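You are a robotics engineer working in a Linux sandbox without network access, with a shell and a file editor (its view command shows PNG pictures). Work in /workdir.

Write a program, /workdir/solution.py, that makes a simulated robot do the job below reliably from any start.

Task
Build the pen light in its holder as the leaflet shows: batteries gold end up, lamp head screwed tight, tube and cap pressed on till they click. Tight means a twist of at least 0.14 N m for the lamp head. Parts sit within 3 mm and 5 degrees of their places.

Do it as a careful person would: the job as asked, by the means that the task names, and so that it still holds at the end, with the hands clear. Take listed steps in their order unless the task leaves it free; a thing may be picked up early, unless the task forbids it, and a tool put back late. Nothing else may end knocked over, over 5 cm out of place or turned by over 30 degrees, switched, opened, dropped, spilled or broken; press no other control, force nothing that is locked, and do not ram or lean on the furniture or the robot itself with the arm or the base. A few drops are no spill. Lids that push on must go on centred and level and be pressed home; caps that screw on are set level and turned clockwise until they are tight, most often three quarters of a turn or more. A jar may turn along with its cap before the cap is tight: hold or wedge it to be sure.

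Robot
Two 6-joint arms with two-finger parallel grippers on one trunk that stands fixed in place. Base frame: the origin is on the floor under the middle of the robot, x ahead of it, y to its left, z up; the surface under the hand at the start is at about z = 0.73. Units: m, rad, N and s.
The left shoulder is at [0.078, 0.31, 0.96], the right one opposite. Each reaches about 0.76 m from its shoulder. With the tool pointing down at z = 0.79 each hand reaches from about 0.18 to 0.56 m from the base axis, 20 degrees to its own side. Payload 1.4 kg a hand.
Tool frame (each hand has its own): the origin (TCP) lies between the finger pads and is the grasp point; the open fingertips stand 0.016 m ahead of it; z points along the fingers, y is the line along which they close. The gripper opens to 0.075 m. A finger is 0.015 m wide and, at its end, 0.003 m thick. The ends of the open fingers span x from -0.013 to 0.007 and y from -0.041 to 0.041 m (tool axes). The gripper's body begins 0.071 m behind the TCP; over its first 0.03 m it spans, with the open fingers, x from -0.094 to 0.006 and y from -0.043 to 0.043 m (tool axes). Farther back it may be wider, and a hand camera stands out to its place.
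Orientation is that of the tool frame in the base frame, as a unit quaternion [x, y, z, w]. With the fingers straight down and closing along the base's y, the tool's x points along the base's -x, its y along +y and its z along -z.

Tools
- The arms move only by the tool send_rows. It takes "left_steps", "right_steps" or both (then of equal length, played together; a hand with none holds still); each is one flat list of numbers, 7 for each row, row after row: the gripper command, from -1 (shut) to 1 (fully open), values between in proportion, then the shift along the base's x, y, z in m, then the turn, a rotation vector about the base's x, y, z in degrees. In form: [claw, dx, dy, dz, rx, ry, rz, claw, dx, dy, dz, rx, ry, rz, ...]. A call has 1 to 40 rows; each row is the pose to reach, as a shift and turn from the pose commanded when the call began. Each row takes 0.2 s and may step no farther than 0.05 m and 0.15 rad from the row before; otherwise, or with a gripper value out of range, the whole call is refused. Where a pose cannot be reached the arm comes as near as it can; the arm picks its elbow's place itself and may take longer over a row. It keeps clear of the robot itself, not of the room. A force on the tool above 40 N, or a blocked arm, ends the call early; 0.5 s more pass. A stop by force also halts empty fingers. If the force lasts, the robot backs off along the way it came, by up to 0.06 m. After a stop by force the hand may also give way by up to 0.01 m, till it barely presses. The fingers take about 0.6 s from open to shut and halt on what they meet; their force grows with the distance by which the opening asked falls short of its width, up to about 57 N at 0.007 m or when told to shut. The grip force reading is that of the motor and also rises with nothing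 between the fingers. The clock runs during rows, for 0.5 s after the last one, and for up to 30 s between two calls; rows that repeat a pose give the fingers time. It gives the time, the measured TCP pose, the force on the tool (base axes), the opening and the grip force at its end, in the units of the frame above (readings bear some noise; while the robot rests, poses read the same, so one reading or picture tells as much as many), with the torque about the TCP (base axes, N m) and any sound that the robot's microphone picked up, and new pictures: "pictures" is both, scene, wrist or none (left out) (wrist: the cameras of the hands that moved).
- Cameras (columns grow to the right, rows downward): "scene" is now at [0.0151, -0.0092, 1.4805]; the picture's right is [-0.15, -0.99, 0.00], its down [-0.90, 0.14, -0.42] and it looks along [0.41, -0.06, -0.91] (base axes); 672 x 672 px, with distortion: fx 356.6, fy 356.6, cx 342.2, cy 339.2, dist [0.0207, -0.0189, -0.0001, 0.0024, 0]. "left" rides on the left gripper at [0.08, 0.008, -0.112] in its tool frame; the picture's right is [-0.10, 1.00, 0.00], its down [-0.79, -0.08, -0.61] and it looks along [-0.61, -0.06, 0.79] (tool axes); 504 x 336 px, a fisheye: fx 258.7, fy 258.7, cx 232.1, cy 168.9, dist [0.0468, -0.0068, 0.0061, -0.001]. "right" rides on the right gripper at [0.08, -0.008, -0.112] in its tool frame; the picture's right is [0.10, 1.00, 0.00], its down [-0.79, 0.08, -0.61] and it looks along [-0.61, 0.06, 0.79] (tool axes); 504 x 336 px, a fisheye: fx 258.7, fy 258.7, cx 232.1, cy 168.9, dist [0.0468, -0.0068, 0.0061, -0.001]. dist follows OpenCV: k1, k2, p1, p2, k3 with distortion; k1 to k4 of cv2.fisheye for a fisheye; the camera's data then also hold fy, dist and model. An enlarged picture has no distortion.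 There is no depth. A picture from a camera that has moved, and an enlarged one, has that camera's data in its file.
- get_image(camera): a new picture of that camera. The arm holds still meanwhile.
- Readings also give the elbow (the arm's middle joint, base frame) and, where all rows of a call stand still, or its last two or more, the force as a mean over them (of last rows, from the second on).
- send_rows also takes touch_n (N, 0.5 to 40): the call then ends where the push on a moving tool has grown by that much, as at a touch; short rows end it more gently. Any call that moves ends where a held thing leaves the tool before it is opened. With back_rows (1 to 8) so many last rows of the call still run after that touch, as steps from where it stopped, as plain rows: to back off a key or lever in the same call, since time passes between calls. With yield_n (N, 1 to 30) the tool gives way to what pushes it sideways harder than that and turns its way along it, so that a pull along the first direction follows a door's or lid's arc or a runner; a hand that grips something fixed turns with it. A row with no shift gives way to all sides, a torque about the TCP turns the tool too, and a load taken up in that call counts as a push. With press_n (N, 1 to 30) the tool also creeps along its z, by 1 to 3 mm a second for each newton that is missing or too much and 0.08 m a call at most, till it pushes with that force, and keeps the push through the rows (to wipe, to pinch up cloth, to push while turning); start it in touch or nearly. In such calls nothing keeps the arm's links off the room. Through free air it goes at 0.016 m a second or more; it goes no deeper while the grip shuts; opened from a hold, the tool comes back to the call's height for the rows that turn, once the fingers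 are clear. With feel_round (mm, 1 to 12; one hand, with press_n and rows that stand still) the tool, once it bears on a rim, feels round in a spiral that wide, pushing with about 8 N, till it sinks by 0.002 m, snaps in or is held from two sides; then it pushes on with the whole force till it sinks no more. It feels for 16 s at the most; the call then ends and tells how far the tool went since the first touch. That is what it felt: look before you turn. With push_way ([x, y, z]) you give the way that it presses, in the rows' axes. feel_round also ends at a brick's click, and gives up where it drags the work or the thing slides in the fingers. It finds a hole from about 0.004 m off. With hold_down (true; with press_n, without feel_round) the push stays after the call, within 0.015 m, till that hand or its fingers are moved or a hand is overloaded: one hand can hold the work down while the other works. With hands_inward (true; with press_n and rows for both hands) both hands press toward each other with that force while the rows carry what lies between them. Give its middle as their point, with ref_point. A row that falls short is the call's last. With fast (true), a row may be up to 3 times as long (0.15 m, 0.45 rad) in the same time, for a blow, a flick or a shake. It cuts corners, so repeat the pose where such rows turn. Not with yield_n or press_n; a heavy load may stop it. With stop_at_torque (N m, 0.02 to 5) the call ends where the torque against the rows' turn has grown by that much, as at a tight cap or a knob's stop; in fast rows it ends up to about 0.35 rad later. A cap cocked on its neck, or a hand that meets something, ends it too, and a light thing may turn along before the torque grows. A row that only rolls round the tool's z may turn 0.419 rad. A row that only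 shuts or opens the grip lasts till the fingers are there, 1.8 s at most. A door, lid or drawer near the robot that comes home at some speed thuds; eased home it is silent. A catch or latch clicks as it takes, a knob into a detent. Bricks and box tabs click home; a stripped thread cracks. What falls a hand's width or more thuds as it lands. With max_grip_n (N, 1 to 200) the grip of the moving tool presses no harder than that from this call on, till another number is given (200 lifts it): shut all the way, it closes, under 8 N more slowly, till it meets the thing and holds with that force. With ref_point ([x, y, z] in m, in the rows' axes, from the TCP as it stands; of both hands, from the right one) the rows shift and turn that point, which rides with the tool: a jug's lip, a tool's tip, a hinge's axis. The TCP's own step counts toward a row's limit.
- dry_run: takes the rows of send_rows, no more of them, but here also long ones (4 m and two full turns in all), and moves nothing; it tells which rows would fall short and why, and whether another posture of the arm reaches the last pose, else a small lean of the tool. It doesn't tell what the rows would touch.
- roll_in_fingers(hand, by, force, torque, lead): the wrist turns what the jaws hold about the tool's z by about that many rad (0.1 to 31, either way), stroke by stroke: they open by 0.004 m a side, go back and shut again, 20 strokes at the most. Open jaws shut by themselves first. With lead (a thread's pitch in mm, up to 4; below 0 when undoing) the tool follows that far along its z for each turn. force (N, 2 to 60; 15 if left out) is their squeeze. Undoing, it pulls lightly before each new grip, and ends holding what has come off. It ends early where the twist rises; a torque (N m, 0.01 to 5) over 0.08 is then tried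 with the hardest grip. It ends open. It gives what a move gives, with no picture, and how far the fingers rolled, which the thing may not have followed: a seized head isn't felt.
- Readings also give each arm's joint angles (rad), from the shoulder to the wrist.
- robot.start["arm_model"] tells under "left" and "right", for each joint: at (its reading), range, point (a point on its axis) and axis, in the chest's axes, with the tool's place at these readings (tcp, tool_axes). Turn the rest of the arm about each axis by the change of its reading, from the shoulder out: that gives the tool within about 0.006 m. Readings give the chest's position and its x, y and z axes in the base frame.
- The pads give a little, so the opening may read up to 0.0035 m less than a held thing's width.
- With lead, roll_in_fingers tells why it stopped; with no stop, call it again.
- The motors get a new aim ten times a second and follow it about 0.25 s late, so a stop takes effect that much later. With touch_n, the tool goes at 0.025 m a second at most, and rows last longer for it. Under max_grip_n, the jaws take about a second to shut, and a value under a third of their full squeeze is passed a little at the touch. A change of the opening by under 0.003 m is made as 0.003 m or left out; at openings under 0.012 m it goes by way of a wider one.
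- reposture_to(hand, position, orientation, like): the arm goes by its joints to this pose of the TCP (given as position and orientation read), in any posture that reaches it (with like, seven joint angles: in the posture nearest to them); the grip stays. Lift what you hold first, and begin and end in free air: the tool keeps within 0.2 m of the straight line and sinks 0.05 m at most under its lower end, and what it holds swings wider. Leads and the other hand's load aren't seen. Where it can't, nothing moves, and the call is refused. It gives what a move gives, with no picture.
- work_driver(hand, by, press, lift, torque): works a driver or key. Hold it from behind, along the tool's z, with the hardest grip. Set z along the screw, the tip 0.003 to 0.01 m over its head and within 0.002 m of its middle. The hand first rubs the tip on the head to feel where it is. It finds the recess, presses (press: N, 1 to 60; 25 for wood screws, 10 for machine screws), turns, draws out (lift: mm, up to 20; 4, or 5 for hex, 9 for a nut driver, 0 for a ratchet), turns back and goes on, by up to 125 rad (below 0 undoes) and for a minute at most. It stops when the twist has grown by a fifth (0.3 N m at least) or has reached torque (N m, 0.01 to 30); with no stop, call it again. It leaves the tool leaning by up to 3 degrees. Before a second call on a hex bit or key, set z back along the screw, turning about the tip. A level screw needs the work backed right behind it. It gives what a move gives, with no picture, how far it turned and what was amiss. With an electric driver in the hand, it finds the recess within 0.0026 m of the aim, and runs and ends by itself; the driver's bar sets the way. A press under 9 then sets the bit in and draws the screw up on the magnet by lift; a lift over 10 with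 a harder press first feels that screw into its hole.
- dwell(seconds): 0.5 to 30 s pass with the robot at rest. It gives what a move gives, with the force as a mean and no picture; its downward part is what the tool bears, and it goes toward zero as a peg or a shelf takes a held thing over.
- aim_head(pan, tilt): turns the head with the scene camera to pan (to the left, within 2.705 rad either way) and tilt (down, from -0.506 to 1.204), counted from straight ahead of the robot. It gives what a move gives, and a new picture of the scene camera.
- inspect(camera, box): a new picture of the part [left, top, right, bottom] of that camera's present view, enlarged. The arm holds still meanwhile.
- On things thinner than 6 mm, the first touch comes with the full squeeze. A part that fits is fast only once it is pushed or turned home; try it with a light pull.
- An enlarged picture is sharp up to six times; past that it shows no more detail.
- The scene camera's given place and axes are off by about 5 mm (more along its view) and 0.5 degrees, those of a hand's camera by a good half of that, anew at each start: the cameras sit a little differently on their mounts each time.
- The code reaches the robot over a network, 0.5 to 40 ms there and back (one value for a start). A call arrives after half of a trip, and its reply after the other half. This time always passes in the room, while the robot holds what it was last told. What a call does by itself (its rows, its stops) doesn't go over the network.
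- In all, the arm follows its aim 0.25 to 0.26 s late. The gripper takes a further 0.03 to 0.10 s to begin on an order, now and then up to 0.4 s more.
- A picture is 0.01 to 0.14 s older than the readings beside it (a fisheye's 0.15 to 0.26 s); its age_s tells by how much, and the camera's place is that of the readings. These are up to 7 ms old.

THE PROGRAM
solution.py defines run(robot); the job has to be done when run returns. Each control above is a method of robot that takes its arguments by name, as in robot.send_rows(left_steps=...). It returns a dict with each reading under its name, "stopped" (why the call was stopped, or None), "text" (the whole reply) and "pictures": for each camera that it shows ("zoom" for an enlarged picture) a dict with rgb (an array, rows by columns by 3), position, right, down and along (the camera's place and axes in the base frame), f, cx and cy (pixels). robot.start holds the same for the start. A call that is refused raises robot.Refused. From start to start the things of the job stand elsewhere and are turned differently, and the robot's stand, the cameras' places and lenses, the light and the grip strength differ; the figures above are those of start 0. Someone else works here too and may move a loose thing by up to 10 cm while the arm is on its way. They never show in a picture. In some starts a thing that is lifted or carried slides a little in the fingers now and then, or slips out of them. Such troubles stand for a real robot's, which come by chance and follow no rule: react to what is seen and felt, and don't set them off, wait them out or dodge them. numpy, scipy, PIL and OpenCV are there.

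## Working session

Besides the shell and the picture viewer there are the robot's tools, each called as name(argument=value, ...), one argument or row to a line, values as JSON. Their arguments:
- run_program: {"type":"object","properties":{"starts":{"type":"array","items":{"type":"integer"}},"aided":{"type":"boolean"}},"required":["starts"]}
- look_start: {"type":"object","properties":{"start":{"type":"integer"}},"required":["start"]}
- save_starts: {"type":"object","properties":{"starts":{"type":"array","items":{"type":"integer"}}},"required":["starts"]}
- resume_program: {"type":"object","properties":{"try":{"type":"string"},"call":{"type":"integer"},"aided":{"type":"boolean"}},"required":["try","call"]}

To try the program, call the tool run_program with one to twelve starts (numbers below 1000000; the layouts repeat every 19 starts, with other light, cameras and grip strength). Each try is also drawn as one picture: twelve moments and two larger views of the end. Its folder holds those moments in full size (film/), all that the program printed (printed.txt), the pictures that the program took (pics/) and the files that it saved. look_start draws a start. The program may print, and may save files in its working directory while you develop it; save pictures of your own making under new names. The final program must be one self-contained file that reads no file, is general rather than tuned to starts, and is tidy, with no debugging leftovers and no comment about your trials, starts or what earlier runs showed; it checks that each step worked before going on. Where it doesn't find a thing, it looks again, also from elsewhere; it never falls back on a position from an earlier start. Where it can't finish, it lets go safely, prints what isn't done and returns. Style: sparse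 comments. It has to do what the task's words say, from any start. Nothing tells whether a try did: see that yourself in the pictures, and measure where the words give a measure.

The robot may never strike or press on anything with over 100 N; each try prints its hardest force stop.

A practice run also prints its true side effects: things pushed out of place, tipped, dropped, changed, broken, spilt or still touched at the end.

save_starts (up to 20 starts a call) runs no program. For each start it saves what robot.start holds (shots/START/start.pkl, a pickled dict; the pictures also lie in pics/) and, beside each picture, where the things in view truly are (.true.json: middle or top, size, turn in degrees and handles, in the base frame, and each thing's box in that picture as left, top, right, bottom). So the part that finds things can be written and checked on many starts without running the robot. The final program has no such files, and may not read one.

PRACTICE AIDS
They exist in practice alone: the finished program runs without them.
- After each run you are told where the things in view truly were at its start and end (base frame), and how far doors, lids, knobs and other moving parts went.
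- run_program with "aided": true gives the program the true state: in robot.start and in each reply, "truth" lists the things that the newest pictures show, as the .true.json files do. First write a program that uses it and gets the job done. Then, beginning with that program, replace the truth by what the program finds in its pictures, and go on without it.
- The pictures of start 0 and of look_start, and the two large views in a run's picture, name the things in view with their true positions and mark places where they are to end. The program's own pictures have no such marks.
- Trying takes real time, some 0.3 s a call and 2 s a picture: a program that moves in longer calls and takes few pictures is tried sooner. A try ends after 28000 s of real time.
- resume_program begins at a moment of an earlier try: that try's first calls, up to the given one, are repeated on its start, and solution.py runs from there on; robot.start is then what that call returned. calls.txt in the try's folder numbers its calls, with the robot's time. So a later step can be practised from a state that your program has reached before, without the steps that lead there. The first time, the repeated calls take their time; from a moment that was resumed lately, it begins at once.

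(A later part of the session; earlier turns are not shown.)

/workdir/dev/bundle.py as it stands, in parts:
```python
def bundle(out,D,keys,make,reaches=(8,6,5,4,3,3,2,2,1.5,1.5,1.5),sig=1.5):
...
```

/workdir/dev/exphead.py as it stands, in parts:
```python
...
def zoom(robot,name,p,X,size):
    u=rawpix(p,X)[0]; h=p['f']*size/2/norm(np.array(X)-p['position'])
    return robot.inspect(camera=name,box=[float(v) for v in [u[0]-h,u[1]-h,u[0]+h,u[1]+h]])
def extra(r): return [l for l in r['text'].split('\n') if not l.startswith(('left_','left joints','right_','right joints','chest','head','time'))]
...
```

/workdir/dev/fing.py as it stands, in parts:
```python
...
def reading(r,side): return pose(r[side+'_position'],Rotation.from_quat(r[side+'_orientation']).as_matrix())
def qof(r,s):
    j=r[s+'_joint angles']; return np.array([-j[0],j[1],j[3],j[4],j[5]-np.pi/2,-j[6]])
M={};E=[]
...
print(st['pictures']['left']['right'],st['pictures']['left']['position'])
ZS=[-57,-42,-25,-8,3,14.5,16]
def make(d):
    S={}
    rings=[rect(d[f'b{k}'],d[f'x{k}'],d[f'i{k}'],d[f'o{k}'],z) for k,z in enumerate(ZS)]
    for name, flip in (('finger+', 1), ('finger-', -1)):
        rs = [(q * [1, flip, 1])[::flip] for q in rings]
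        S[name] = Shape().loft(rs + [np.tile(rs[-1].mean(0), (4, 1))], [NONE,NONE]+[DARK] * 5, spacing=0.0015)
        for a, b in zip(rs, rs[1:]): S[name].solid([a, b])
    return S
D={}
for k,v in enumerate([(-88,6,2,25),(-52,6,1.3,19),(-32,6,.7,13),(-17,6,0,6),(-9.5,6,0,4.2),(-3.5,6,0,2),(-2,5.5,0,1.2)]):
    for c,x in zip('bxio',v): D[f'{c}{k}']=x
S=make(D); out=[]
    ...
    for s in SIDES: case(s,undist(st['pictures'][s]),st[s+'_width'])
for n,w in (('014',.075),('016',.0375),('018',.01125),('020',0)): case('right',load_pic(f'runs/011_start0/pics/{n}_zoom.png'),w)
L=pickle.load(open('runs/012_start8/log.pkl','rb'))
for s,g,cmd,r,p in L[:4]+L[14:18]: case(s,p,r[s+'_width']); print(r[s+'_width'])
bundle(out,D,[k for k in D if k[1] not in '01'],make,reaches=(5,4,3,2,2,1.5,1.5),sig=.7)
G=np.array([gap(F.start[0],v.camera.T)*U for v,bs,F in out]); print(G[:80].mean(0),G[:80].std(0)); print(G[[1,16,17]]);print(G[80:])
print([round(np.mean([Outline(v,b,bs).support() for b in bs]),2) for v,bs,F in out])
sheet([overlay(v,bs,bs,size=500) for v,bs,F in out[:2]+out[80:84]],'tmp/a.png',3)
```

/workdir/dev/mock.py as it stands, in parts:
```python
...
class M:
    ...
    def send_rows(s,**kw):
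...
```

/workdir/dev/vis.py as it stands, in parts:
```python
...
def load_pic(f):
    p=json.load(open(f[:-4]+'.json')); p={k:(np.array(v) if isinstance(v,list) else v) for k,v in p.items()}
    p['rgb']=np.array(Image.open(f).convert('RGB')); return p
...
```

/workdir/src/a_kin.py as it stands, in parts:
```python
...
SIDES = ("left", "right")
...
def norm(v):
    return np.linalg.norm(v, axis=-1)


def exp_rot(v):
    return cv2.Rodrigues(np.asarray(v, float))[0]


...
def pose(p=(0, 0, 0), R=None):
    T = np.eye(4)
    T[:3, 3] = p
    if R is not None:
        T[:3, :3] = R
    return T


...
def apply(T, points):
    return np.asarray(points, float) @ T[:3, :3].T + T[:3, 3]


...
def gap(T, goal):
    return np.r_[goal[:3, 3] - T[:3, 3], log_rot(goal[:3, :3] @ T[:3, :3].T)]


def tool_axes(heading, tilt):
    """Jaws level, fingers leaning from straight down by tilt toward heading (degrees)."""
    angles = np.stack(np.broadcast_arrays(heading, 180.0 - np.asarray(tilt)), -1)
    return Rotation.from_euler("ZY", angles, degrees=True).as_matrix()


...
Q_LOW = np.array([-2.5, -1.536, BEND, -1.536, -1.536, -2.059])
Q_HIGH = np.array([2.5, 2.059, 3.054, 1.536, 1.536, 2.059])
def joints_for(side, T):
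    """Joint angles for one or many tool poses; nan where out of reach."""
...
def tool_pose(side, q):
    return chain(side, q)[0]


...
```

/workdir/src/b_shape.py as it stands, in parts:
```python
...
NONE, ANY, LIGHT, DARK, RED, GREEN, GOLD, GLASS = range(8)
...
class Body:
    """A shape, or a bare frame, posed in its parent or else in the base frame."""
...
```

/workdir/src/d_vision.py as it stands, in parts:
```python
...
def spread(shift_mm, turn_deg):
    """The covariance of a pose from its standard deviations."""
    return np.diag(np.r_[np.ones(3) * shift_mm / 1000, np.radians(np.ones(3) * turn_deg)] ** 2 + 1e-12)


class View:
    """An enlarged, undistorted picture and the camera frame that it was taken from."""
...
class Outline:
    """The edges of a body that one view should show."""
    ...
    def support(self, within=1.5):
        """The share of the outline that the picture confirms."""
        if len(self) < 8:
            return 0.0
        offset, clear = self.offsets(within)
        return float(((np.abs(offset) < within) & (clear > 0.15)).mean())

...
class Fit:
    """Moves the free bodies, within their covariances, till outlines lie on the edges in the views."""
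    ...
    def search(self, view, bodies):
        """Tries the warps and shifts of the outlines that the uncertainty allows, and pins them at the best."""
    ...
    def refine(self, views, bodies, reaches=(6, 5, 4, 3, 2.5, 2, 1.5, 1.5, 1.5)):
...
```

View /workdir/tmp/a.png

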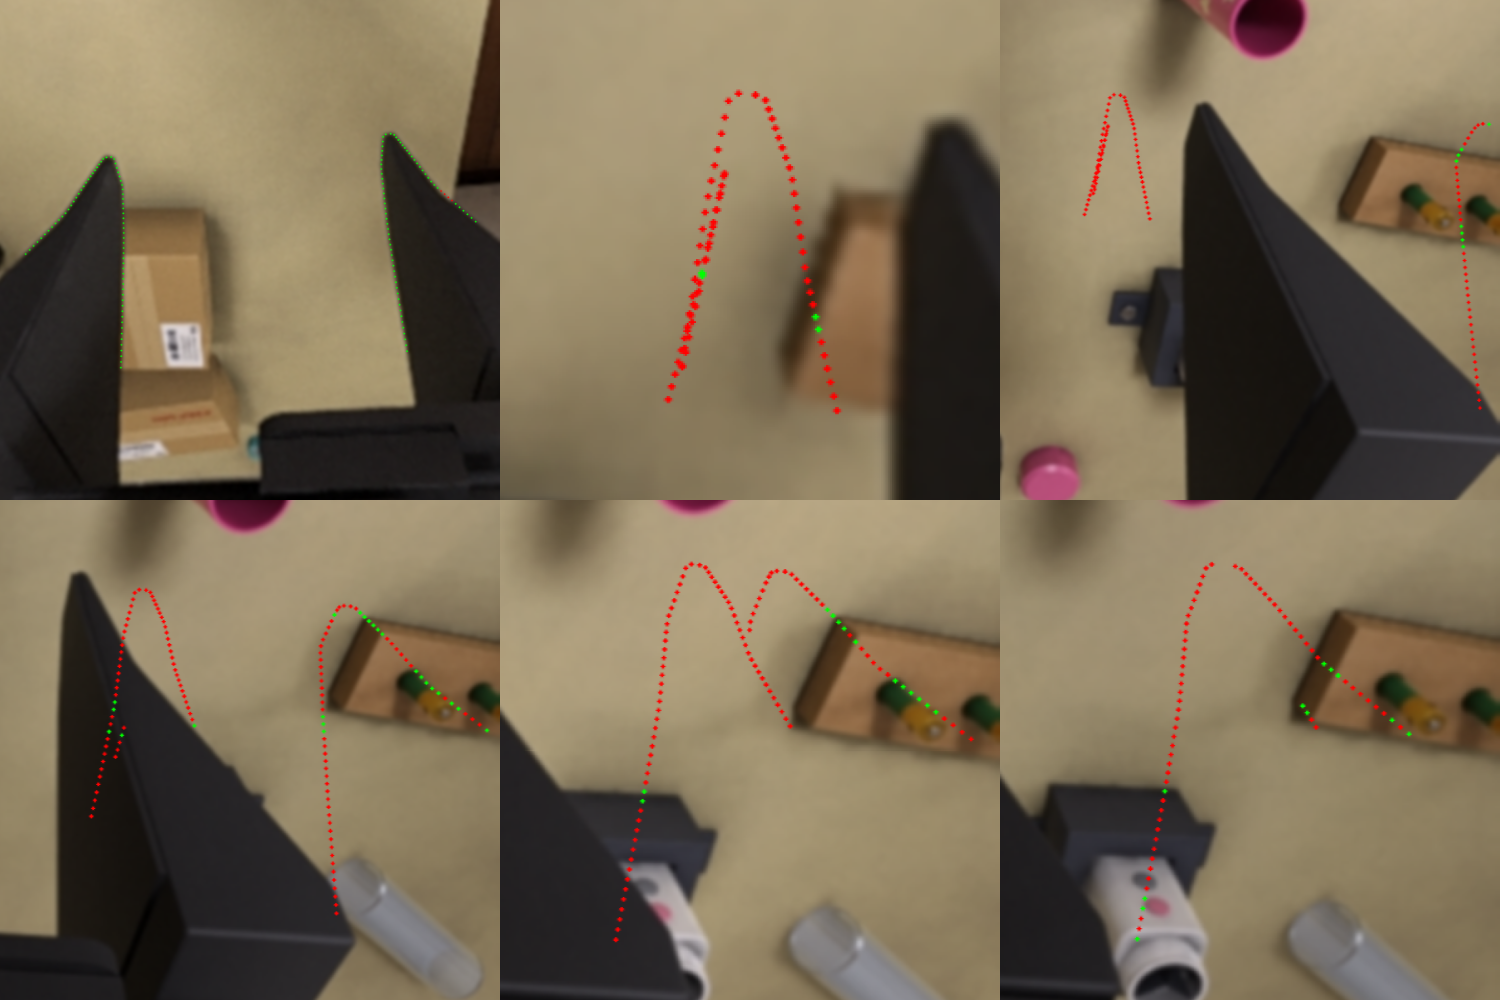

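```bash
cd /workdir && cat > tmp/t.py <<'E'
exec(open('dev/fing.py').read().split('M={}')[0])
np.set_printoptions(precision=4)
for n in range(59):
    st=pickle.load(open(f'shots/{n}/start.pkl','rb'))
    for s in SIDES:
        e=gap(tool_pose(s,qof(st,s)),reading(st,s))
        if norm(e)>.01: print(n,s,e,st[s+'_joint angles'],st[s+'_position'],st['chest position'],st['chest axes'])
print(st['pictures']['left']['right'],st['pictures']['left']['position'])
E
python3 tmp/t.py
```

```text
0 right [ 0.0001  0.2938 -0.0001  0.0204  0.0003  0.0169] [0.478, 0.168, 0.0, 1.672, 1.302, 1.559, 0.469] [0.2959, -0.153, 0.9728] [-0.0, -0.0, 0.96] [[1.0, 0.0, 0.0], [0.0, 1.0, 0.0], [0.0, 0.0, 1.0]]
1 right [ 0.0003 -0.2911  0.0001 -0.0156 -0.002  -0.0248] [-0.51, 0.098, 0.0, 1.766, 1.288, 1.585, -0.497] [0.2728, -0.4455, 0.9699] [0.0002, 0.0, 0.9602] [[1.0, 0.0, 0.0], [0.0, 1.0, 0.0], [0.0, 0.0, 1.0]]
2 right [-0.0001 -0.2347 -0.0003 -0.008   0.0014 -0.0198] [-0.401, 0.112, 0.0, 1.749, 1.3, 1.583, -0.391] [0.2883, -0.4174, 0.9702] [0.0001, 0.0001, 0.9602] [[1.0, 0.0, 0.0], [0.0, 1.0, 0.0], [0.0, 0.0, 1.0]]
3 right [-0.0005 -0.1838 -0.0003 -0.0138  0.0003 -0.0197] [-0.305, 0.124, 0.0, 1.738, 1.3, 1.585, -0.295] [0.3006, -0.392, 0.9696] [0.0, -0.0001, 0.9599] [[1.0, 0.0, 0.0], [0.0, 1.0, 0.0], [0.0, 0.0, 1.0]]
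4 right [-0.0004 -0.3164 -0.0005  0.0036  0.0012 -0.024 ] [-0.564, 0.099, 0.0, 1.754, 1.297, 1.574, -0.552] [0.2656, -0.4582, 0.9717] [-0.0002, -0.0, 0.96] [[1.0, 0.0, 0.0], [0.0, 1.0, 0.0], [0.0, 0.0, 1.0]]
5 right [ 0.0001  0.3948 -0.0004  0.0048  0.0008  0.024 ] [0.583, 0.333, 0.0, 1.457, 1.346, 1.571, 0.571] [0.3165, -0.1027, 0.9739] [-0.0, -0.0, 0.9599] [[1.0, 0.0, 0.0], [0.0, 1.0, 0.0], [0.0, 0.0, 1.0]]
6 right [-0.0001  0.2028 -0.0001  0.0271 -0.0004  0.0159] [0.298, 0.255, 0.0, 1.562, 1.325, 1.557, 0.29] [0.339, -0.1985, 0.9737] [-0.0, 0.0, 0.9601] [[1.0, 0.0, 0.0], [0.0, 1.0, 0.0], [0.0, 0.0, 1.0]]
7 right [-0.0002 -0.3435 -0.0002 -0.0315  0.0014 -0.025 ] [-0.606, 0.096, 0.0, 1.735, 1.304, 1.585, -0.593] [0.2603, -0.4718, 0.9774] [-0.0001, -0.0, 0.9599] [[1.0, 0.0, 0.0], [0.0, 1.0, 0.0], [0.0, 0.0, 1.0]]
8 right [-0.0002  0.3172  0.      0.0278  0.0001  0.0279] [0.504, 0.201, 0.0, 1.63, 1.311, 1.555, 0.49] [0.2989, -0.1413, 0.9737] [-0.0, -0.0, 0.96] [[1.0, 0.0, 0.0], [0.0, 1.0, 0.0], [0.0, 0.0, 1.0]]
9 right [-0.0001  0.4     0.0001  0.0211 -0.0008  0.034 ] [0.583, 0.342, 0.0, 1.45, 1.346, 1.56, 0.567] [0.3168, -0.0999, 0.9734] [-0.0001, 0.0001, 0.96] [[1.0, 0.0, 0.0], [0.0, 1.0, 0.0], [0.0, 0.0, 1.0]]
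10 right [ 0.     -0.3635 -0.0003 -0.0009  0.0005 -0.028 ] [-0.67, 0.082, 0.0, 1.773, 1.292, 1.576, -0.656] [0.2446, -0.4819, 0.9717] [0.0, -0.0, 0.9602] [[1.0, 0.0, 0.0], [0.0, 1.0, 0.0], [0.0, 0.0, 1.0]]
11 right [ 0.0002  0.3131 -0.0002  0.0241  0.0011  0.0359] [0.501, 0.204, 0.0, 1.477, 1.461, 1.557, 0.483] [0.2988, -0.1435, 1.011] [-0.0001, 0.0, 0.96] [[1.0, 0.0, 0.0], [0.0, 1.0, 0.0], [0.0, 0.0, 1.0]]
12 right [ 0.0003  0.4923  0.0004 -0.0061 -0.0007  0.039 ] [0.782, 0.304, 0.0, 1.503, 1.335, 1.576, 0.763] [0.2661, -0.0537, 0.9729] [0.0001, 0.0001, 0.96] [[1.0, 0.0, 0.0], [0.0, 1.0, 0.0], [0.0, 0.0, 1.0]]
13 right [-0.     -0.3609  0.     -0.0041  0.0015 -0.0259] [-0.651, 0.103, 0.0, 1.754, 1.295, 1.581, -0.637] [0.2509, -0.4804, 0.9714] [-0.0001, -0.0001, 0.9602] [[1.0, 0.0, 0.0], [0.0, 1.0, 0.0], [0.0, 0.0, 1.0]]
14 right [-0.0001 -0.3349  0.0001 -0.0034  0.0006 -0.024 ] [-0.597, 0.103, 0.0, 1.759, 1.285, 1.576, -0.585] [0.2617, -0.4673, 0.9699] [0.0001, 0.0, 0.96] [[1.0, 0.0, 0.0], [0.0, 1.0, 0.0], [0.0, 0.0, 1.0]]
15 right [-0.0004 -0.2516 -0.0001  0.0063  0.     -0.017 ] [-0.431, 0.122, 0.0, 1.731, 1.306, 1.576, -0.422] [0.2878, -0.4259, 0.9719] [-0.0, -0.0001, 0.9599] [[1.0, 0.0, 0.0], [0.0, 1.0, 0.0], [0.0, 0.0, 1.0]]
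16 right [-0.0003  0.2057  0.0005 -0.0254 -0.0012  0.0279] [0.312, 0.274, 0.0, 1.541, 1.326, 1.585, 0.298] [0.3436, -0.197, 0.9731] [0.0001, -0.0001, 0.96] [[1.0, 0.0, 0.0], [0.0, 1.0, 0.0], [0.0, 0.0, 1.0]]
17 right [ 0.0003 -0.2244 -0.      0.0109  0.0012 -0.0241] [-0.387, 0.115, 0.0, 1.744, 1.302, 1.573, -0.375] [0.2917, -0.4123, 0.9707] [0.0002, -0.0002, 0.9599] [[1.0, 0.0, 0.0], [0.0, 1.0, 0.0], [0.0, 0.0, 1.0]]
18 right [-0.     -0.3122 -0.0002  0.013   0.002  -0.0281] [-0.559, 0.103, 0.0, 1.759, 1.297, 1.573, -0.545] [0.2658, -0.4561, 0.97] [-0.0, -0.0001, 0.96] [[1.0, 0.0, 0.0], [0.0, 1.0, 0.0], [0.0, 0.0, 1.0]]
19 right [-0.0002  0.1825 -0.      0.0235 -0.0006  0.017 ] [0.274, 0.223, 0.0, 1.602, 1.316, 1.559, 0.265] [0.3337, -0.2085, 0.9737] [0.0001, -0.0001, 0.9601] [[1.0, 0.0, 0.0], [0.0, 1.0, 0.0], [0.0, 0.0, 1.0]]
20 right [ 0.0001 -0.2958 -0.      0.0009 -0.0005 -0.028 ] [-0.517, 0.113, 0.0, 1.745, 1.295, 1.576, -0.503] [0.2756, -0.4479, 0.9707] [-0.0, 0.0, 0.9598] [[1.0, 0.0, 0.0], [0.0, 1.0, 0.0], [0.0, 0.0, 1.0]]
21 right [ 0.0001  0.512   0.0003 -0.017   0.0004  0.0239] [0.796, 0.353, 0.0, 1.325, 1.464, 1.583, 0.784] [0.2702, -0.0441, 1.0008] [0.0, -0.0002, 0.9599] [[1.0, 0.0, 0.0], [0.0, 1.0, 0.0], [0.0, 0.0, 1.0]]
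22 right [-0.     -0.1832 -0.0002 -0.0155  0.0013 -0.0197] [-0.305, 0.122, 0.0, 1.737, 1.304, 1.585, -0.295] [0.3004, -0.3916, 0.9706] [0.0, 0.0001, 0.96] [[1.0, 0.0, 0.0], [0.0, 1.0, 0.0], [0.0, 0.0, 1.0]]
23 right [ 0.0002 -0.316   0.0002  0.0047 -0.0005 -0.024 ] [-0.564, 0.099, 0.0, 1.756, 1.297, 1.574, -0.552] [0.2657, -0.4581, 0.972] [0.0, -0.0001, 0.9598] [[1.0, 0.0, 0.0], [0.0, 1.0, 0.0], [0.0, 0.0, 1.0]]
24 right [ 0.0001 -0.2857 -0.0002 -0.0127 -0.0001 -0.0207] [-0.501, 0.099, 0.0, 1.766, 1.293, 1.587, -0.49] [0.2727, -0.4426, 0.9696] [-0.0001, 0.0001, 0.9599] [[1.0, 0.0, 0.0], [0.0, 1.0, 0.0], [0.0, 0.0, 1.0]]
25 right [ 0.      0.279   0.0001  0.0234 -0.0003  0.0149] [0.463, 0.14, 0.0, 1.705, 1.299, 1.557, 0.456] [0.2909, -0.1605, 0.973] [0.0001, -0.0001, 0.9602] [[1.0, 0.0, 0.0], [0.0, 1.0, 0.0], [0.0, 0.0, 1.0]]
26 right [-0.0001 -0.3417  0.0002 -0.0157 -0.0009 -0.0259] [-0.607, 0.099, 0.0, 1.758, 1.286, 1.581, -0.595] [0.2595, -0.471, 0.9713] [0.0001, 0.0, 0.9599] [[1.0, 0.0, 0.0], [0.0, 1.0, 0.0], [0.0, 0.0, 1.0]]
27 right [-0.      0.3095 -0.0001  0.0279  0.0002  0.0279] [0.497, 0.187, 0.0, 1.648, 1.307, 1.555, 0.483] [0.297, -0.1453, 0.9733] [0.0001, -0.0001, 0.96] [[1.0, 0.0, 0.0], [0.0, 1.0, 0.0], [0.0, 0.0, 1.0]]
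28 right [-0.0001 -0.2666 -0.0002 -0.017   0.0009 -0.0277] [-0.459, 0.108, 0.0, 1.754, 1.293, 1.587, -0.445] [0.2811, -0.4331, 0.97] [-0.0002, 0.0001, 0.96] [[1.0, 0.0, 0.0], [0.0, 1.0, 0.0], [0.0, 0.0, 1.0]]
29 right [ 0.0001 -0.3651  0.0001 -0.0041  0.0001 -0.03  ] [-0.672, 0.084, 0.0, 1.773, 1.288, 1.576, -0.656] [0.2451, -0.4825, 0.9715] [-0.0001, 0.0, 0.9599] [[1.0, 0.0, 0.0], [0.0, 1.0, 0.0], [0.0, 0.0, 1.0]]
30 right [-0.0006  0.2916 -0.0003  0.0251  0.0012  0.0239] [0.476, 0.168, 0.0, 1.527, 1.445, 1.557, 0.464] [0.2944, -0.1543, 1.0091] [0.0001, 0.0001, 0.9602] [[1.0, 0.0, 0.0], [0.0, 1.0, 0.0], [0.0, 0.0, 1.0]]
31 right [-0.      0.3977 -0.0004 -0.02    0.0028  0.0279] [0.588, 0.349, 0.0, 1.438, 1.351, 1.585, 0.574] [0.3196, -0.1012, 0.973] [0.0, -0.0, 0.96] [[1.0, 0.0, 0.0], [0.0, 1.0, 0.0], [0.0, 0.0, 1.0]]
32 right [-0.     -0.3611  0.0001 -0.0041 -0.0005 -0.0259] [-0.651, 0.103, 0.0, 1.754, 1.295, 1.581, -0.637] [0.2509, -0.4806, 0.9715] [0.0, -0.0002, 0.96] [[1.0, 0.0, 0.0], [0.0, 1.0, 0.0], [0.0, 0.0, 1.0]]
33 right [ 0.     -0.3302 -0.0001  0.0038  0.     -0.02  ] [-0.593, 0.098, 0.0, 1.763, 1.295, 1.578, -0.583] [0.2594, -0.4652, 0.9705] [-0.0, 0.0, 0.9599] [[1.0, 0.0, 0.0], [0.0, 1.0, 0.0], [0.0, 0.0, 1.0]]
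34 right [ 0.0003 -0.2504  0.0003 -0.0168 -0.0013 -0.0188] [-0.426, 0.11, 0.0, 1.656, 1.386, 1.585, -0.417] [0.2871, -0.4253, 0.9944] [0.0001, 0.0001, 0.9599] [[1.0, 0.0, 0.0], [0.0, 1.0, 0.0], [0.0, 0.0, 1.0]]
35 right [-0.0001  0.2833 -0.0002  0.0196  0.0006  0.0229] [0.468, 0.154, 0.0, 1.569, 1.421, 1.559, 0.457] [0.2927, -0.1583, 1.0029] [0.0001, -0.0, 0.9603] [[1.0, 0.0, 0.0], [0.0, 1.0, 0.0], [0.0, 0.0, 1.0]]
36 right [-0.     -0.2302  0.0004 -0.0134 -0.0004 -0.0238] [-0.389, 0.119, 0.0, 1.744, 1.29, 1.581, -0.377] [0.2934, -0.4152, 0.9698] [0.0002, 0.0, 0.9602] [[1.0, 0.0, 0.0], [0.0, 1.0, 0.0], [0.0, 0.0, 1.0]]
37 right [ 0.0004 -0.3101  0.      0.0191  0.0006 -0.0282] [-0.559, 0.101, 0.0, 1.763, 1.299, 1.573, -0.545] [0.2649, -0.4548, 0.9699] [0.0002, -0.0001, 0.96] [[1.0, 0.0, 0.0], [0.0, 1.0, 0.0], [0.0, 0.0, 1.0]]
38 right [-0.0008  0.1864 -0.0003  0.0243  0.0023  0.016 ] [0.279, 0.229, 0.0, 1.593, 1.316, 1.559, 0.271] [0.3348, -0.2068, 0.9737] [-0.0, -0.0001, 0.9602] [[1.0, 0.0, 0.0], [0.0, 1.0, 0.0], [0.0, 0.0, 1.0]]
39 right [ 0.     -0.2905  0.0003 -0.0114  0.0001 -0.0248] [-0.51, 0.098, 0.0, 1.765, 1.29, 1.583, -0.497] [0.2725, -0.4453, 0.9703] [-0.0, -0.0, 0.9599] [[1.0, 0.0, 0.0], [0.0, 1.0, 0.0], [0.0, 0.0, 1.0]]
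40 right [-0.0002  0.4875 -0.0002  0.0003  0.0006  0.036 ] [0.777, 0.295, 0.0, 1.511, 1.335, 1.571, 0.759] [0.2648, -0.0565, 0.9733] [-0.0, -0.0002, 0.9601] [[1.0, 0.0, 0.0], [0.0, 1.0, 0.0], [0.0, 0.0, 1.0]]
41 right [-0.     -0.18    0.0001  0.0076 -0.0013 -0.02  ] [-0.305, 0.124, 0.0, 1.737, 1.304, 1.574, -0.295] [0.301, -0.3902, 0.9703] [-0.0001, -0.0, 0.9599] [[1.0, 0.0, 0.0], [0.0, 1.0, 0.0], [0.0, 0.0, 1.0]]
42 right [ 0.0002 -0.3173  0.0002 -0.0087  0.0003 -0.0238] [-0.564, 0.098, 0.0, 1.758, 1.3, 1.585, -0.552] [0.2637, -0.4585, 0.9722] [0.0, -0.0, 0.9601] [[1.0, 0.0, 0.0], [0.0, 1.0, 0.0], [0.0, 0.0, 1.0]]
43 right [-0.0002 -0.2855 -0.0003 -0.0098  0.0021 -0.0207] [-0.501, 0.099, 0.0, 1.766, 1.295, 1.587, -0.49] [0.272, -0.4426, 0.9696] [0.0001, -0.0001, 0.9601] [[1.0, 0.0, 0.0], [0.0, 1.0, 0.0], [0.0, 0.0, 1.0]]
44 right [ 0.0003  0.158   0.0003  0.027  -0.0013  0.0149] [0.222, 0.302, 0.0, 1.503, 1.339, 1.557, 0.215] [0.3574, -0.221, 0.9738] [0.0001, -0.0, 0.96] [[1.0, 0.0, 0.0], [0.0, 1.0, 0.0], [0.0, 0.0, 1.0]]
45 right [-0.0003 -0.3431 -0.0001 -0.0168  0.0027 -0.0279] [-0.609, 0.101, 0.0, 1.754, 1.286, 1.581, -0.595] [0.2598, -0.4714, 0.9714] [-0.0001, -0.0001, 0.9599] [[1.0, 0.0, 0.0], [0.0, 1.0, 0.0], [0.0, 0.0, 1.0]]
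46 right [-0.      0.2803 -0.0003  0.0256 -0.0003  0.0159] [0.464, 0.141, 0.0, 1.702, 1.3, 1.555, 0.456] [0.291, -0.1599, 0.9731] [0.0001, 0.0001, 0.96] [[1.0, 0.0, 0.0], [0.0, 1.0, 0.0], [0.0, 0.0, 1.0]]
47 right [ 0.0001 -0.2657 -0.0002 -0.0102  0.0024 -0.0278] [-0.459, 0.106, 0.0, 1.752, 1.295, 1.583, -0.445] [0.2816, -0.4328, 0.9709] [-0.0, -0.0, 0.9598] [[1.0, 0.0, 0.0], [0.0, 1.0, 0.0], [0.0, 0.0, 1.0]]
48 right [ 0.      0.2038  0.0004  0.0206 -0.0017  0.0199] [0.3, 0.26, 0.0, 1.559, 1.325, 1.559, 0.29] [0.3398, -0.198, 0.9735] [-0.0002, 0.0, 0.96] [[1.0, 0.0, 0.0], [0.0, 1.0, 0.0], [0.0, 0.0, 1.0]]
49 right [-0.0001  0.2781  0.0001  0.0243  0.0015  0.0249] [0.463, 0.138, 0.0, 1.707, 1.297, 1.557, 0.45] [0.2907, -0.1611, 0.973] [0.0001, 0.0001, 0.96] [[1.0, 0.0, 0.0], [0.0, 1.0, 0.0], [0.0, 0.0, 1.0]]
50 right [-0.0001  0.4048  0.0004 -0.0033 -0.0001  0.035 ] [0.593, 0.353, 0.0, 1.435, 1.351, 1.574, 0.576] [0.3181, -0.0975, 0.9734] [-0.0, -0.0, 0.96] [[1.0, 0.0, 0.0], [0.0, 1.0, 0.0], [0.0, 0.0, 1.0]]
51 right [-0.0002 -0.3541 -0.     -0.0111  0.0016 -0.0239] [-0.642, 0.089, 0.0, 1.772, 1.286, 1.581, -0.63] [0.2503, -0.4772, 0.9705] [0.0001, -0.0001, 0.9601] [[1.0, 0.0, 0.0], [0.0, 1.0, 0.0], [0.0, 0.0, 1.0]]
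52 right [ 0.0005 -0.3295 -0.0004 -0.0133 -0.0016 -0.0209] [-0.59, 0.094, 0.0, 1.587, 1.463, 1.581, -0.579] [0.2601, -0.4648, 1.0152] [-0.0, -0.0001, 0.96] [[1.0, 0.0, 0.0], [0.0, 1.0, 0.0], [0.0, 0.0, 1.0]]
53 right [ 0.0002 -0.2482  0.0005 -0.0145 -0.0008 -0.0207] [-0.426, 0.108, 0.0, 1.751, 1.299, 1.585, -0.415] [0.2852, -0.424, 0.9715] [0.0001, -0.0, 0.9601] [[1.0, 0.0, 0.0], [0.0, 1.0, 0.0], [0.0, 0.0, 1.0]]
54 right [-0.0001 -0.3662 -0.0001 -0.0307 -0.0002 -0.031 ] [-0.661, 0.086, 0.0, 1.751, 1.299, 1.585, -0.646] [0.2482, -0.4832, 0.9763] [-0.0001, 0.0, 0.9601] [[1.0, 0.0, 0.0], [0.0, 1.0, 0.0], [0.0, 0.0, 1.0]]
55 right [ 0.     -0.2275  0.0001 -0.0084 -0.0006 -0.0238] [-0.387, 0.117, 0.0, 1.745, 1.299, 1.583, -0.375] [0.2913, -0.4137, 0.9702] [0.0001, -0.0002, 0.9599] [[1.0, 0.0, 0.0], [0.0, 1.0, 0.0], [0.0, 0.0, 1.0]]
56 right [ 0.0001 -0.3143  0.0003  0.011  -0.0006 -0.0281] [-0.56, 0.105, 0.0, 1.758, 1.292, 1.573, -0.546] [0.267, -0.4572, 0.97] [-0.0, -0.0001, 0.96] [[1.0, 0.0, 0.0], [0.0, 1.0, 0.0], [0.0, 0.0, 1.0]]
57 right [-0.0002  0.3252  0.0002  0.0083 -0.0009  0.013 ] [0.511, 0.218, 0.0, 1.58, 1.316, 1.581, 0.504] [0.3097, -0.1373, 0.9797] [-0.0001, -0.0001, 0.96] [[1.0, 0.0, 0.0], [0.0, 1.0, 0.0], [0.0, 0.0, 1.0]]
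58 right [ 0.0001 -0.2921  0.0003 -0.012  -0.0003 -0.0259] [-0.511, 0.099, 0.0, 1.761, 1.286, 1.58, -0.497] [0.2744, -0.4461, 0.9707] [0.0001, -0.0, 0.9599] [[1.0, 0.0, 0.0], [0.0, 1.0, 0.0], [0.0, 0.0, 1.0]]
[0.082  0.9966 0.0016] [0.1707 0.4839 1.0845]
```

```bash
cd /workdir && python3 - <<'E'
s=open('dev/fing.py').read()
s=s.replace("return np.array([-j[0],j[1],j[3],j[4],j[5]-np.pi/2,-j[6]])","m=1 if s=='right' else -1; return np.array([m*j[0],j[1],j[3],j[4],m*(np.pi/2-j[5]),m*j[6]])")
s=s.replace("print([round(np.mean([Outline(v,b,bs).support() for b in bs]),2) for v,bs,F in out])","print(np.sort([np.mean([Outline(v,b,bs).support() for b in bs]) for v,bs,F in out])[:10])").replace("; print(r[s+'_width'])","")
open('dev/fing.py','w').write(s)
E
python3 dev/fing.py
```

```text
left [0.3  0.21 0.23 0.06 0.08 0.06] [  81.61    7.28 -111.31] [-49.64 -54.73 160.19]
right [0.19 0.17 0.22 0.06 0.08 0.06] [  80.46   -7.56 -112.6 ] [-53.37 -48.35 141.55]
[ 0.    0.02  0.   -0.    0.01  0.  ] [0.23 0.23 0.21 0.05 0.07 0.06]
[0.08 1.   0.  ] [0.17 0.48 1.08]
b2=-36.63(±0.37), x2=8.19(±0.26), i2=1.07(±0.08), o2=12.54(±0.24), b3=-22.05(±0.36), x3=6.79(±0.21), i3=0.14(±0.08), o3=7.53(±0.12), b4=-12.52(±0.34), x4=8.31(±0.23), i4=-0.31(±0.07), o4=4.54(±0.15), b5=-2.50(±0.24), x5=8.19(±0.19), i5=-0.16(±0.05), o5=2.50(±0.06), b6=-1.97(±0.70), x6=5.46(±0.70), i6=0.38(±0.06), o6=1.20(±0.70)
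[ 0.29  0.54  0.38 -0.03  0.   -0.02] [2.02 1.75 2.84 0.11 0.08 0.1 ]
[[ 4.71 -1.78 -2.45  0.11  0.03 -0.07]
 [ 1.94 -0.63 -4.39  0.22 -0.04 -0.08]
 [-2.29  1.22  1.78  0.03  0.12 -0.11]]
[[ 4.9  -2.01 -2.47  0.13  0.05 -0.06]
 [ 3.23 -1.74  0.65  0.11  0.09 -0.04]
 [ 2.73 -1.92  1.87  0.03  0.08 -0.12]
 [ 4.24 -1.94  2.09  0.04  0.22  0.03]
 [ 2.11 -0.75 -4.19  0.19 -0.06 -0.02]
 [ 1.09 -0.85 -2.37  0.16 -0.04  0.04]
 [-0.4  -1.02  0.32  0.16 -0.02  0.  ]
 [ 2.3  -0.82 -4.8   0.2  -0.08 -0.07]
 [-1.96  0.92  2.14 -0.01  0.04 -0.11]
 [-2.5   0.96  3.38 -0.02  0.02 -0.11]
 [-2.21  1.04  2.94 -0.03 -0.02 -0.01]
 [-1.96  1.01  1.78  0.04  0.05 -0.11]]
[0.78 0.87 0.89 0.89 0.9  0.9  0.9  0.9  0.9  0.92]
```

View /workdir/tmp/a.png

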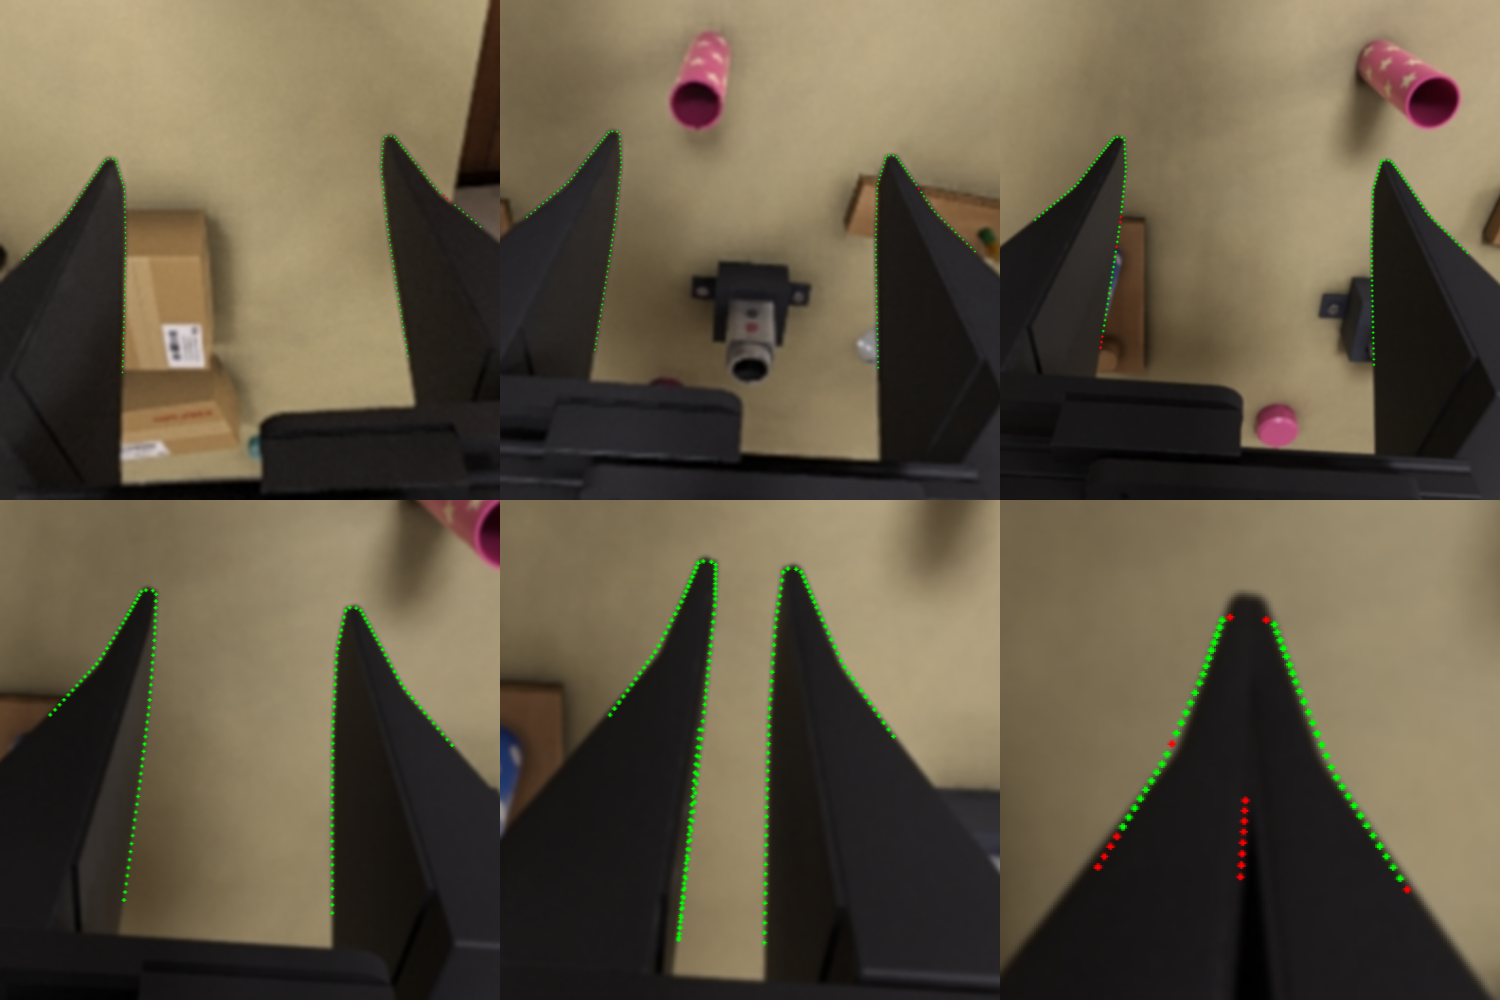

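```bash
cd /workdir && python3 - <<'E'
s=open('dev/fing.py').read()
s=s.replace("ZS=[-57,-42,-25,-8,3,14.5,16]","ZS=[-57,-40,-25,-2,6,16]").replace("[NONE,NONE]+[DARK] * 5","[NONE,NONE]+[DARK] * 4")
s=s.replace("[(-88,6,2,25),(-52,6,1.3,19),(-32,6,.7,13),(-17,6,0,6),(-9.5,6,0,4.2),(-3.5,6,0,2),(-2,5.5,0,1.2)]","[(-88,6,2,25),(-49,6,1.3,19),(-33,6.5,.8,13),(-14,6.5,0,5),(-9,6.5,0,3.8),(-2,6.5,0,2.2)]")
s=s[:s.index("for n,w in (('014'")]+'''
def multi(s,pw):
    cam=Body(None,M[s]); vs=[];bs=[]
    for i,(p,w) in enumerate(pw):
        off=Body(None,pose([10*i,0,0]))
        v=View(p,cam,np.ones(3)); v.own=[]
        for nm,sg in (('finger+',1),('finger-',-1)):
            b=Body(S[nm],pose([0,sg*w/2,0])); b.name=nm; bs.append(b); v.own.append(b)
        vs.append(v)
    F=Fit({cam:spread(2,.25)},[]); F.search(vs[0],vs[0].own); F.refine(vs,bs); out.append((vs,bs,F))
_i=Outline.__init__
def init(s,view,body,others,border=3):
    _i(s,view,body,others,border if body in getattr(view,'own',[body]) else 1000)
Outline.__init__=init
multi('right',[(load_pic(f'runs/011_start0/pics/{n}_zoom.png'),w) for n,w in (('014',.075),('016',.0375),('018',.01125))])
L=pickle.load(open('runs/012_start8/log.pkl','rb'))
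for l in (L[:4][::-1],L[14:18][::-1]): multi(l[0][0],[(p,r[s+'_width']) for s,g,cmd,r,p in l])
out=out[:30]+out[80:]
bundle(out,D,[k for k in D if k[1] not in '01'],make,reaches=(5,4,3,2,2,1.5,1.5),sig=.7)
G=np.array([gap(F.start[0],F.free[0].T)*U for v,bs,F in out]); print(G[:30].mean(0),G[:30].std(0)); print(G[[1,16,17]]);print(G[30:])
print([[round(Outline(v,b,[]).support(1),2) for v in vs for b in v.own] for vs,bs,F in out[30:]])
'''
open('dev/fing.py','w').write(s)
E
python3 dev/fing.py
```

```text
left [0.3  0.21 0.23 0.06 0.08 0.06] [  81.61    7.28 -111.31] [-49.64 -54.73 160.19]
right [0.19 0.17 0.22 0.06 0.08 0.06] [  80.46   -7.56 -112.6 ] [-53.37 -48.35 141.55]
[ 0.    0.02  0.   -0.    0.01  0.  ] [0.23 0.23 0.21 0.05 0.07 0.06]
[0.08 1.   0.  ] [0.17 0.48 1.08]
b2=-36.71(±0.41), x2=8.52(±0.30), i2=1.20(±0.08), o2=12.62(±0.25), b3=-17.53(±0.39), x3=6.54(±0.28), i3=0.07(±0.07), o3=6.90(±0.17), b4=-10.34(±0.43), x4=8.36(±0.30), i4=-0.13(±0.08), o4=4.54(±0.19), b5=-2.56(±0.33), x5=8.04(±0.25), i5=0.20(±0.06), o5=2.84(±0.09)
[ 0.77  0.17  0.52 -0.02  0.01 -0.01] [2.21 1.95 2.87 0.1  0.08 0.09]
[[ 5.22 -1.77 -2.3   0.16  0.07 -0.09]
 [ 2.5  -0.69 -4.2   0.16 -0.03 -0.06]
 [-1.66  1.22  2.1   0.06  0.09 -0.13]]
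[[ 5.28 -2.07 -1.62  0.13  0.05 -0.11]
 [ 2.89 -0.63 -4.43  0.22 -0.06  0.  ]
 [-1.47  0.85  2.26  0.03  0.1  -0.18]]
[[0.96, 0.82, 0.97, 0.84, 0.86, 0.87], [0.96, 0.93, 0.84, 0.89, 0.95, 0.93, 0.92, 0.99], [0.86, 0.96, 0.88, 0.79, 0.93, 0.89, 0.96, 0.92]]
```

```bash
cd /workdir && cp src/c_parts.py dev/old_parts.py && cp src/d_vision.py dev/old_vision.py && cat > dev/exp6.py <<'E'
import pickle
def qof(r,s):
    j=r[s+'_joint angles']; m=1 if s=='right' else -1; return np.array([m*j[0],j[1],j[3],j[4],m*(np.pi/2-j[5]),m*j[6]])
class C:
    def __init__(s,robot,side): s.robot=robot; s.side=side; s.q=qof(robot.start,side); s.aim=s.q.copy(); s.claw=1; s.log=[]
    def send(s,qs,tag='',**kw):
        T0=tool_pose(s.side,s.aim); rows=[]
        for q in qs:
            g=gap(T0,tool_pose(s.side,q)); rows+=[s.claw,*g[:3],*np.degrees(g[3:])]
        r=s.robot.send_rows(**{s.side+'_steps':[float(x) for x in rows]},**kw); s.aim=qs[-1].copy(); s.q=qof(r,s.side)
        s.log.append((tag,s.aim,s.q,{k:v for k,v in r.items() if k not in('pictures','truth')}))
        if r['stopped'] or 'reach' in r['text']: print(tag,extra(r))
        return r
    def go(s,q,tag='',hold=0,**kw):
        g=gap(tool_pose(s.side,s.aim),tool_pose(s.side,q))
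        n=int(max(np.abs(q-s.aim).sum()/.14,norm(g[:3])/.035))+1
        qs=[s.aim+(q-s.aim)*i/n for i in list(range(1,n+1))+[n]*hold]
        for i in range(0,len(qs),40): r=s.send(qs[i:i+40],tag,**kw)
        return r
def run(robot):
    arms={s:C(robot,s) for s in SIDES}
    sc=robot.aim_head(pan=0,tilt=0.95)['pictures']['scene']
    park=lambda s: joints_for(s,pose([.30,.37 if s=='left' else -.37,.98],tool_axes(-50 if s=='left' else 50,45)))
    for s in SIDES: arms[s].go(park(s),hold=2)
    r=robot.inspect(camera='scene',box=[126,130,546,550])
    peg=[t for t in r['truth']+robot.start['truth'] if t['name']=='blue liner'][0]['centre']; g=np.array([peg[0]+.045,peg[1]+.23,.821])
    robot.inspect(camera='scene',box=[126,220,366,460]); robot.inspect(camera='scene',box=[306,220,546,460])
    zoom(robot,'scene',sc,g-[0,0,.02],.2)
    for s in SIDES:
        p=robot.get_image(camera=s)['pictures'][s]
        try: zoom(robot,s,p,g,.2)
        except robot.Refused as e: print(e)
    if abs(g[0]-.535)<.01: return
    print(robot.dry_run(right_steps=[1,.01,0,0,0,0,0]))
    rng=np.random.default_rng(1); out=[]
    for s in SIDES:
        A=arms[s]; n=0
        while n<16:
            h=rng.uniform(-100,100);t=rng.uniform(5,65); R=tool_axes(h,t)@exp_rot([0,0,rng.normal()*.2])
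            T=pose(g+[0,0,.03]-R@[-.3,0,1]*rng.uniform(0.03,.2),R); q=joints_for(s,T)
            if not ((q>Q_LOW+[0,.1,.3,.15,.15,.15])&(q<Q_HIGH-.15)).all() or apply(T,[.08,0,-.112])[2]<.875 or T[2,3]<.88: continue
            q2=q-[0,.1,0,0,0,0]; n+=1
            A.go(q2); r=A.go(q,hold=3)
            p=robot.inspect(camera=s,box=[92,0,372,280])['pictures']['zoom']
            out.append((s,A.q,A.aim,r,p)); A.go(q2)
        A.go(park(s))
    pickle.dump(out,open('log.pkl','wb'))
E
cat src/a_kin.py dev/exphead.py dev/exp6.py > solution.py; python3 -c "
exec(open('solution.py').read())
for s in SIDES: print(np.degrees(joints_for(s,pose([.30,.37 if s=='left' else -.37,.98],tool_axes(-50 if s=='left' else 50,45)))))"
```

```text
[ 36.45761106 -10.23969199 117.91762351  68.78643058 -44.8906327
  84.99666924]
[-36.45761106 -10.23969199 117.91762351  68.78643058  44.8906327
 -84.99666924]
```

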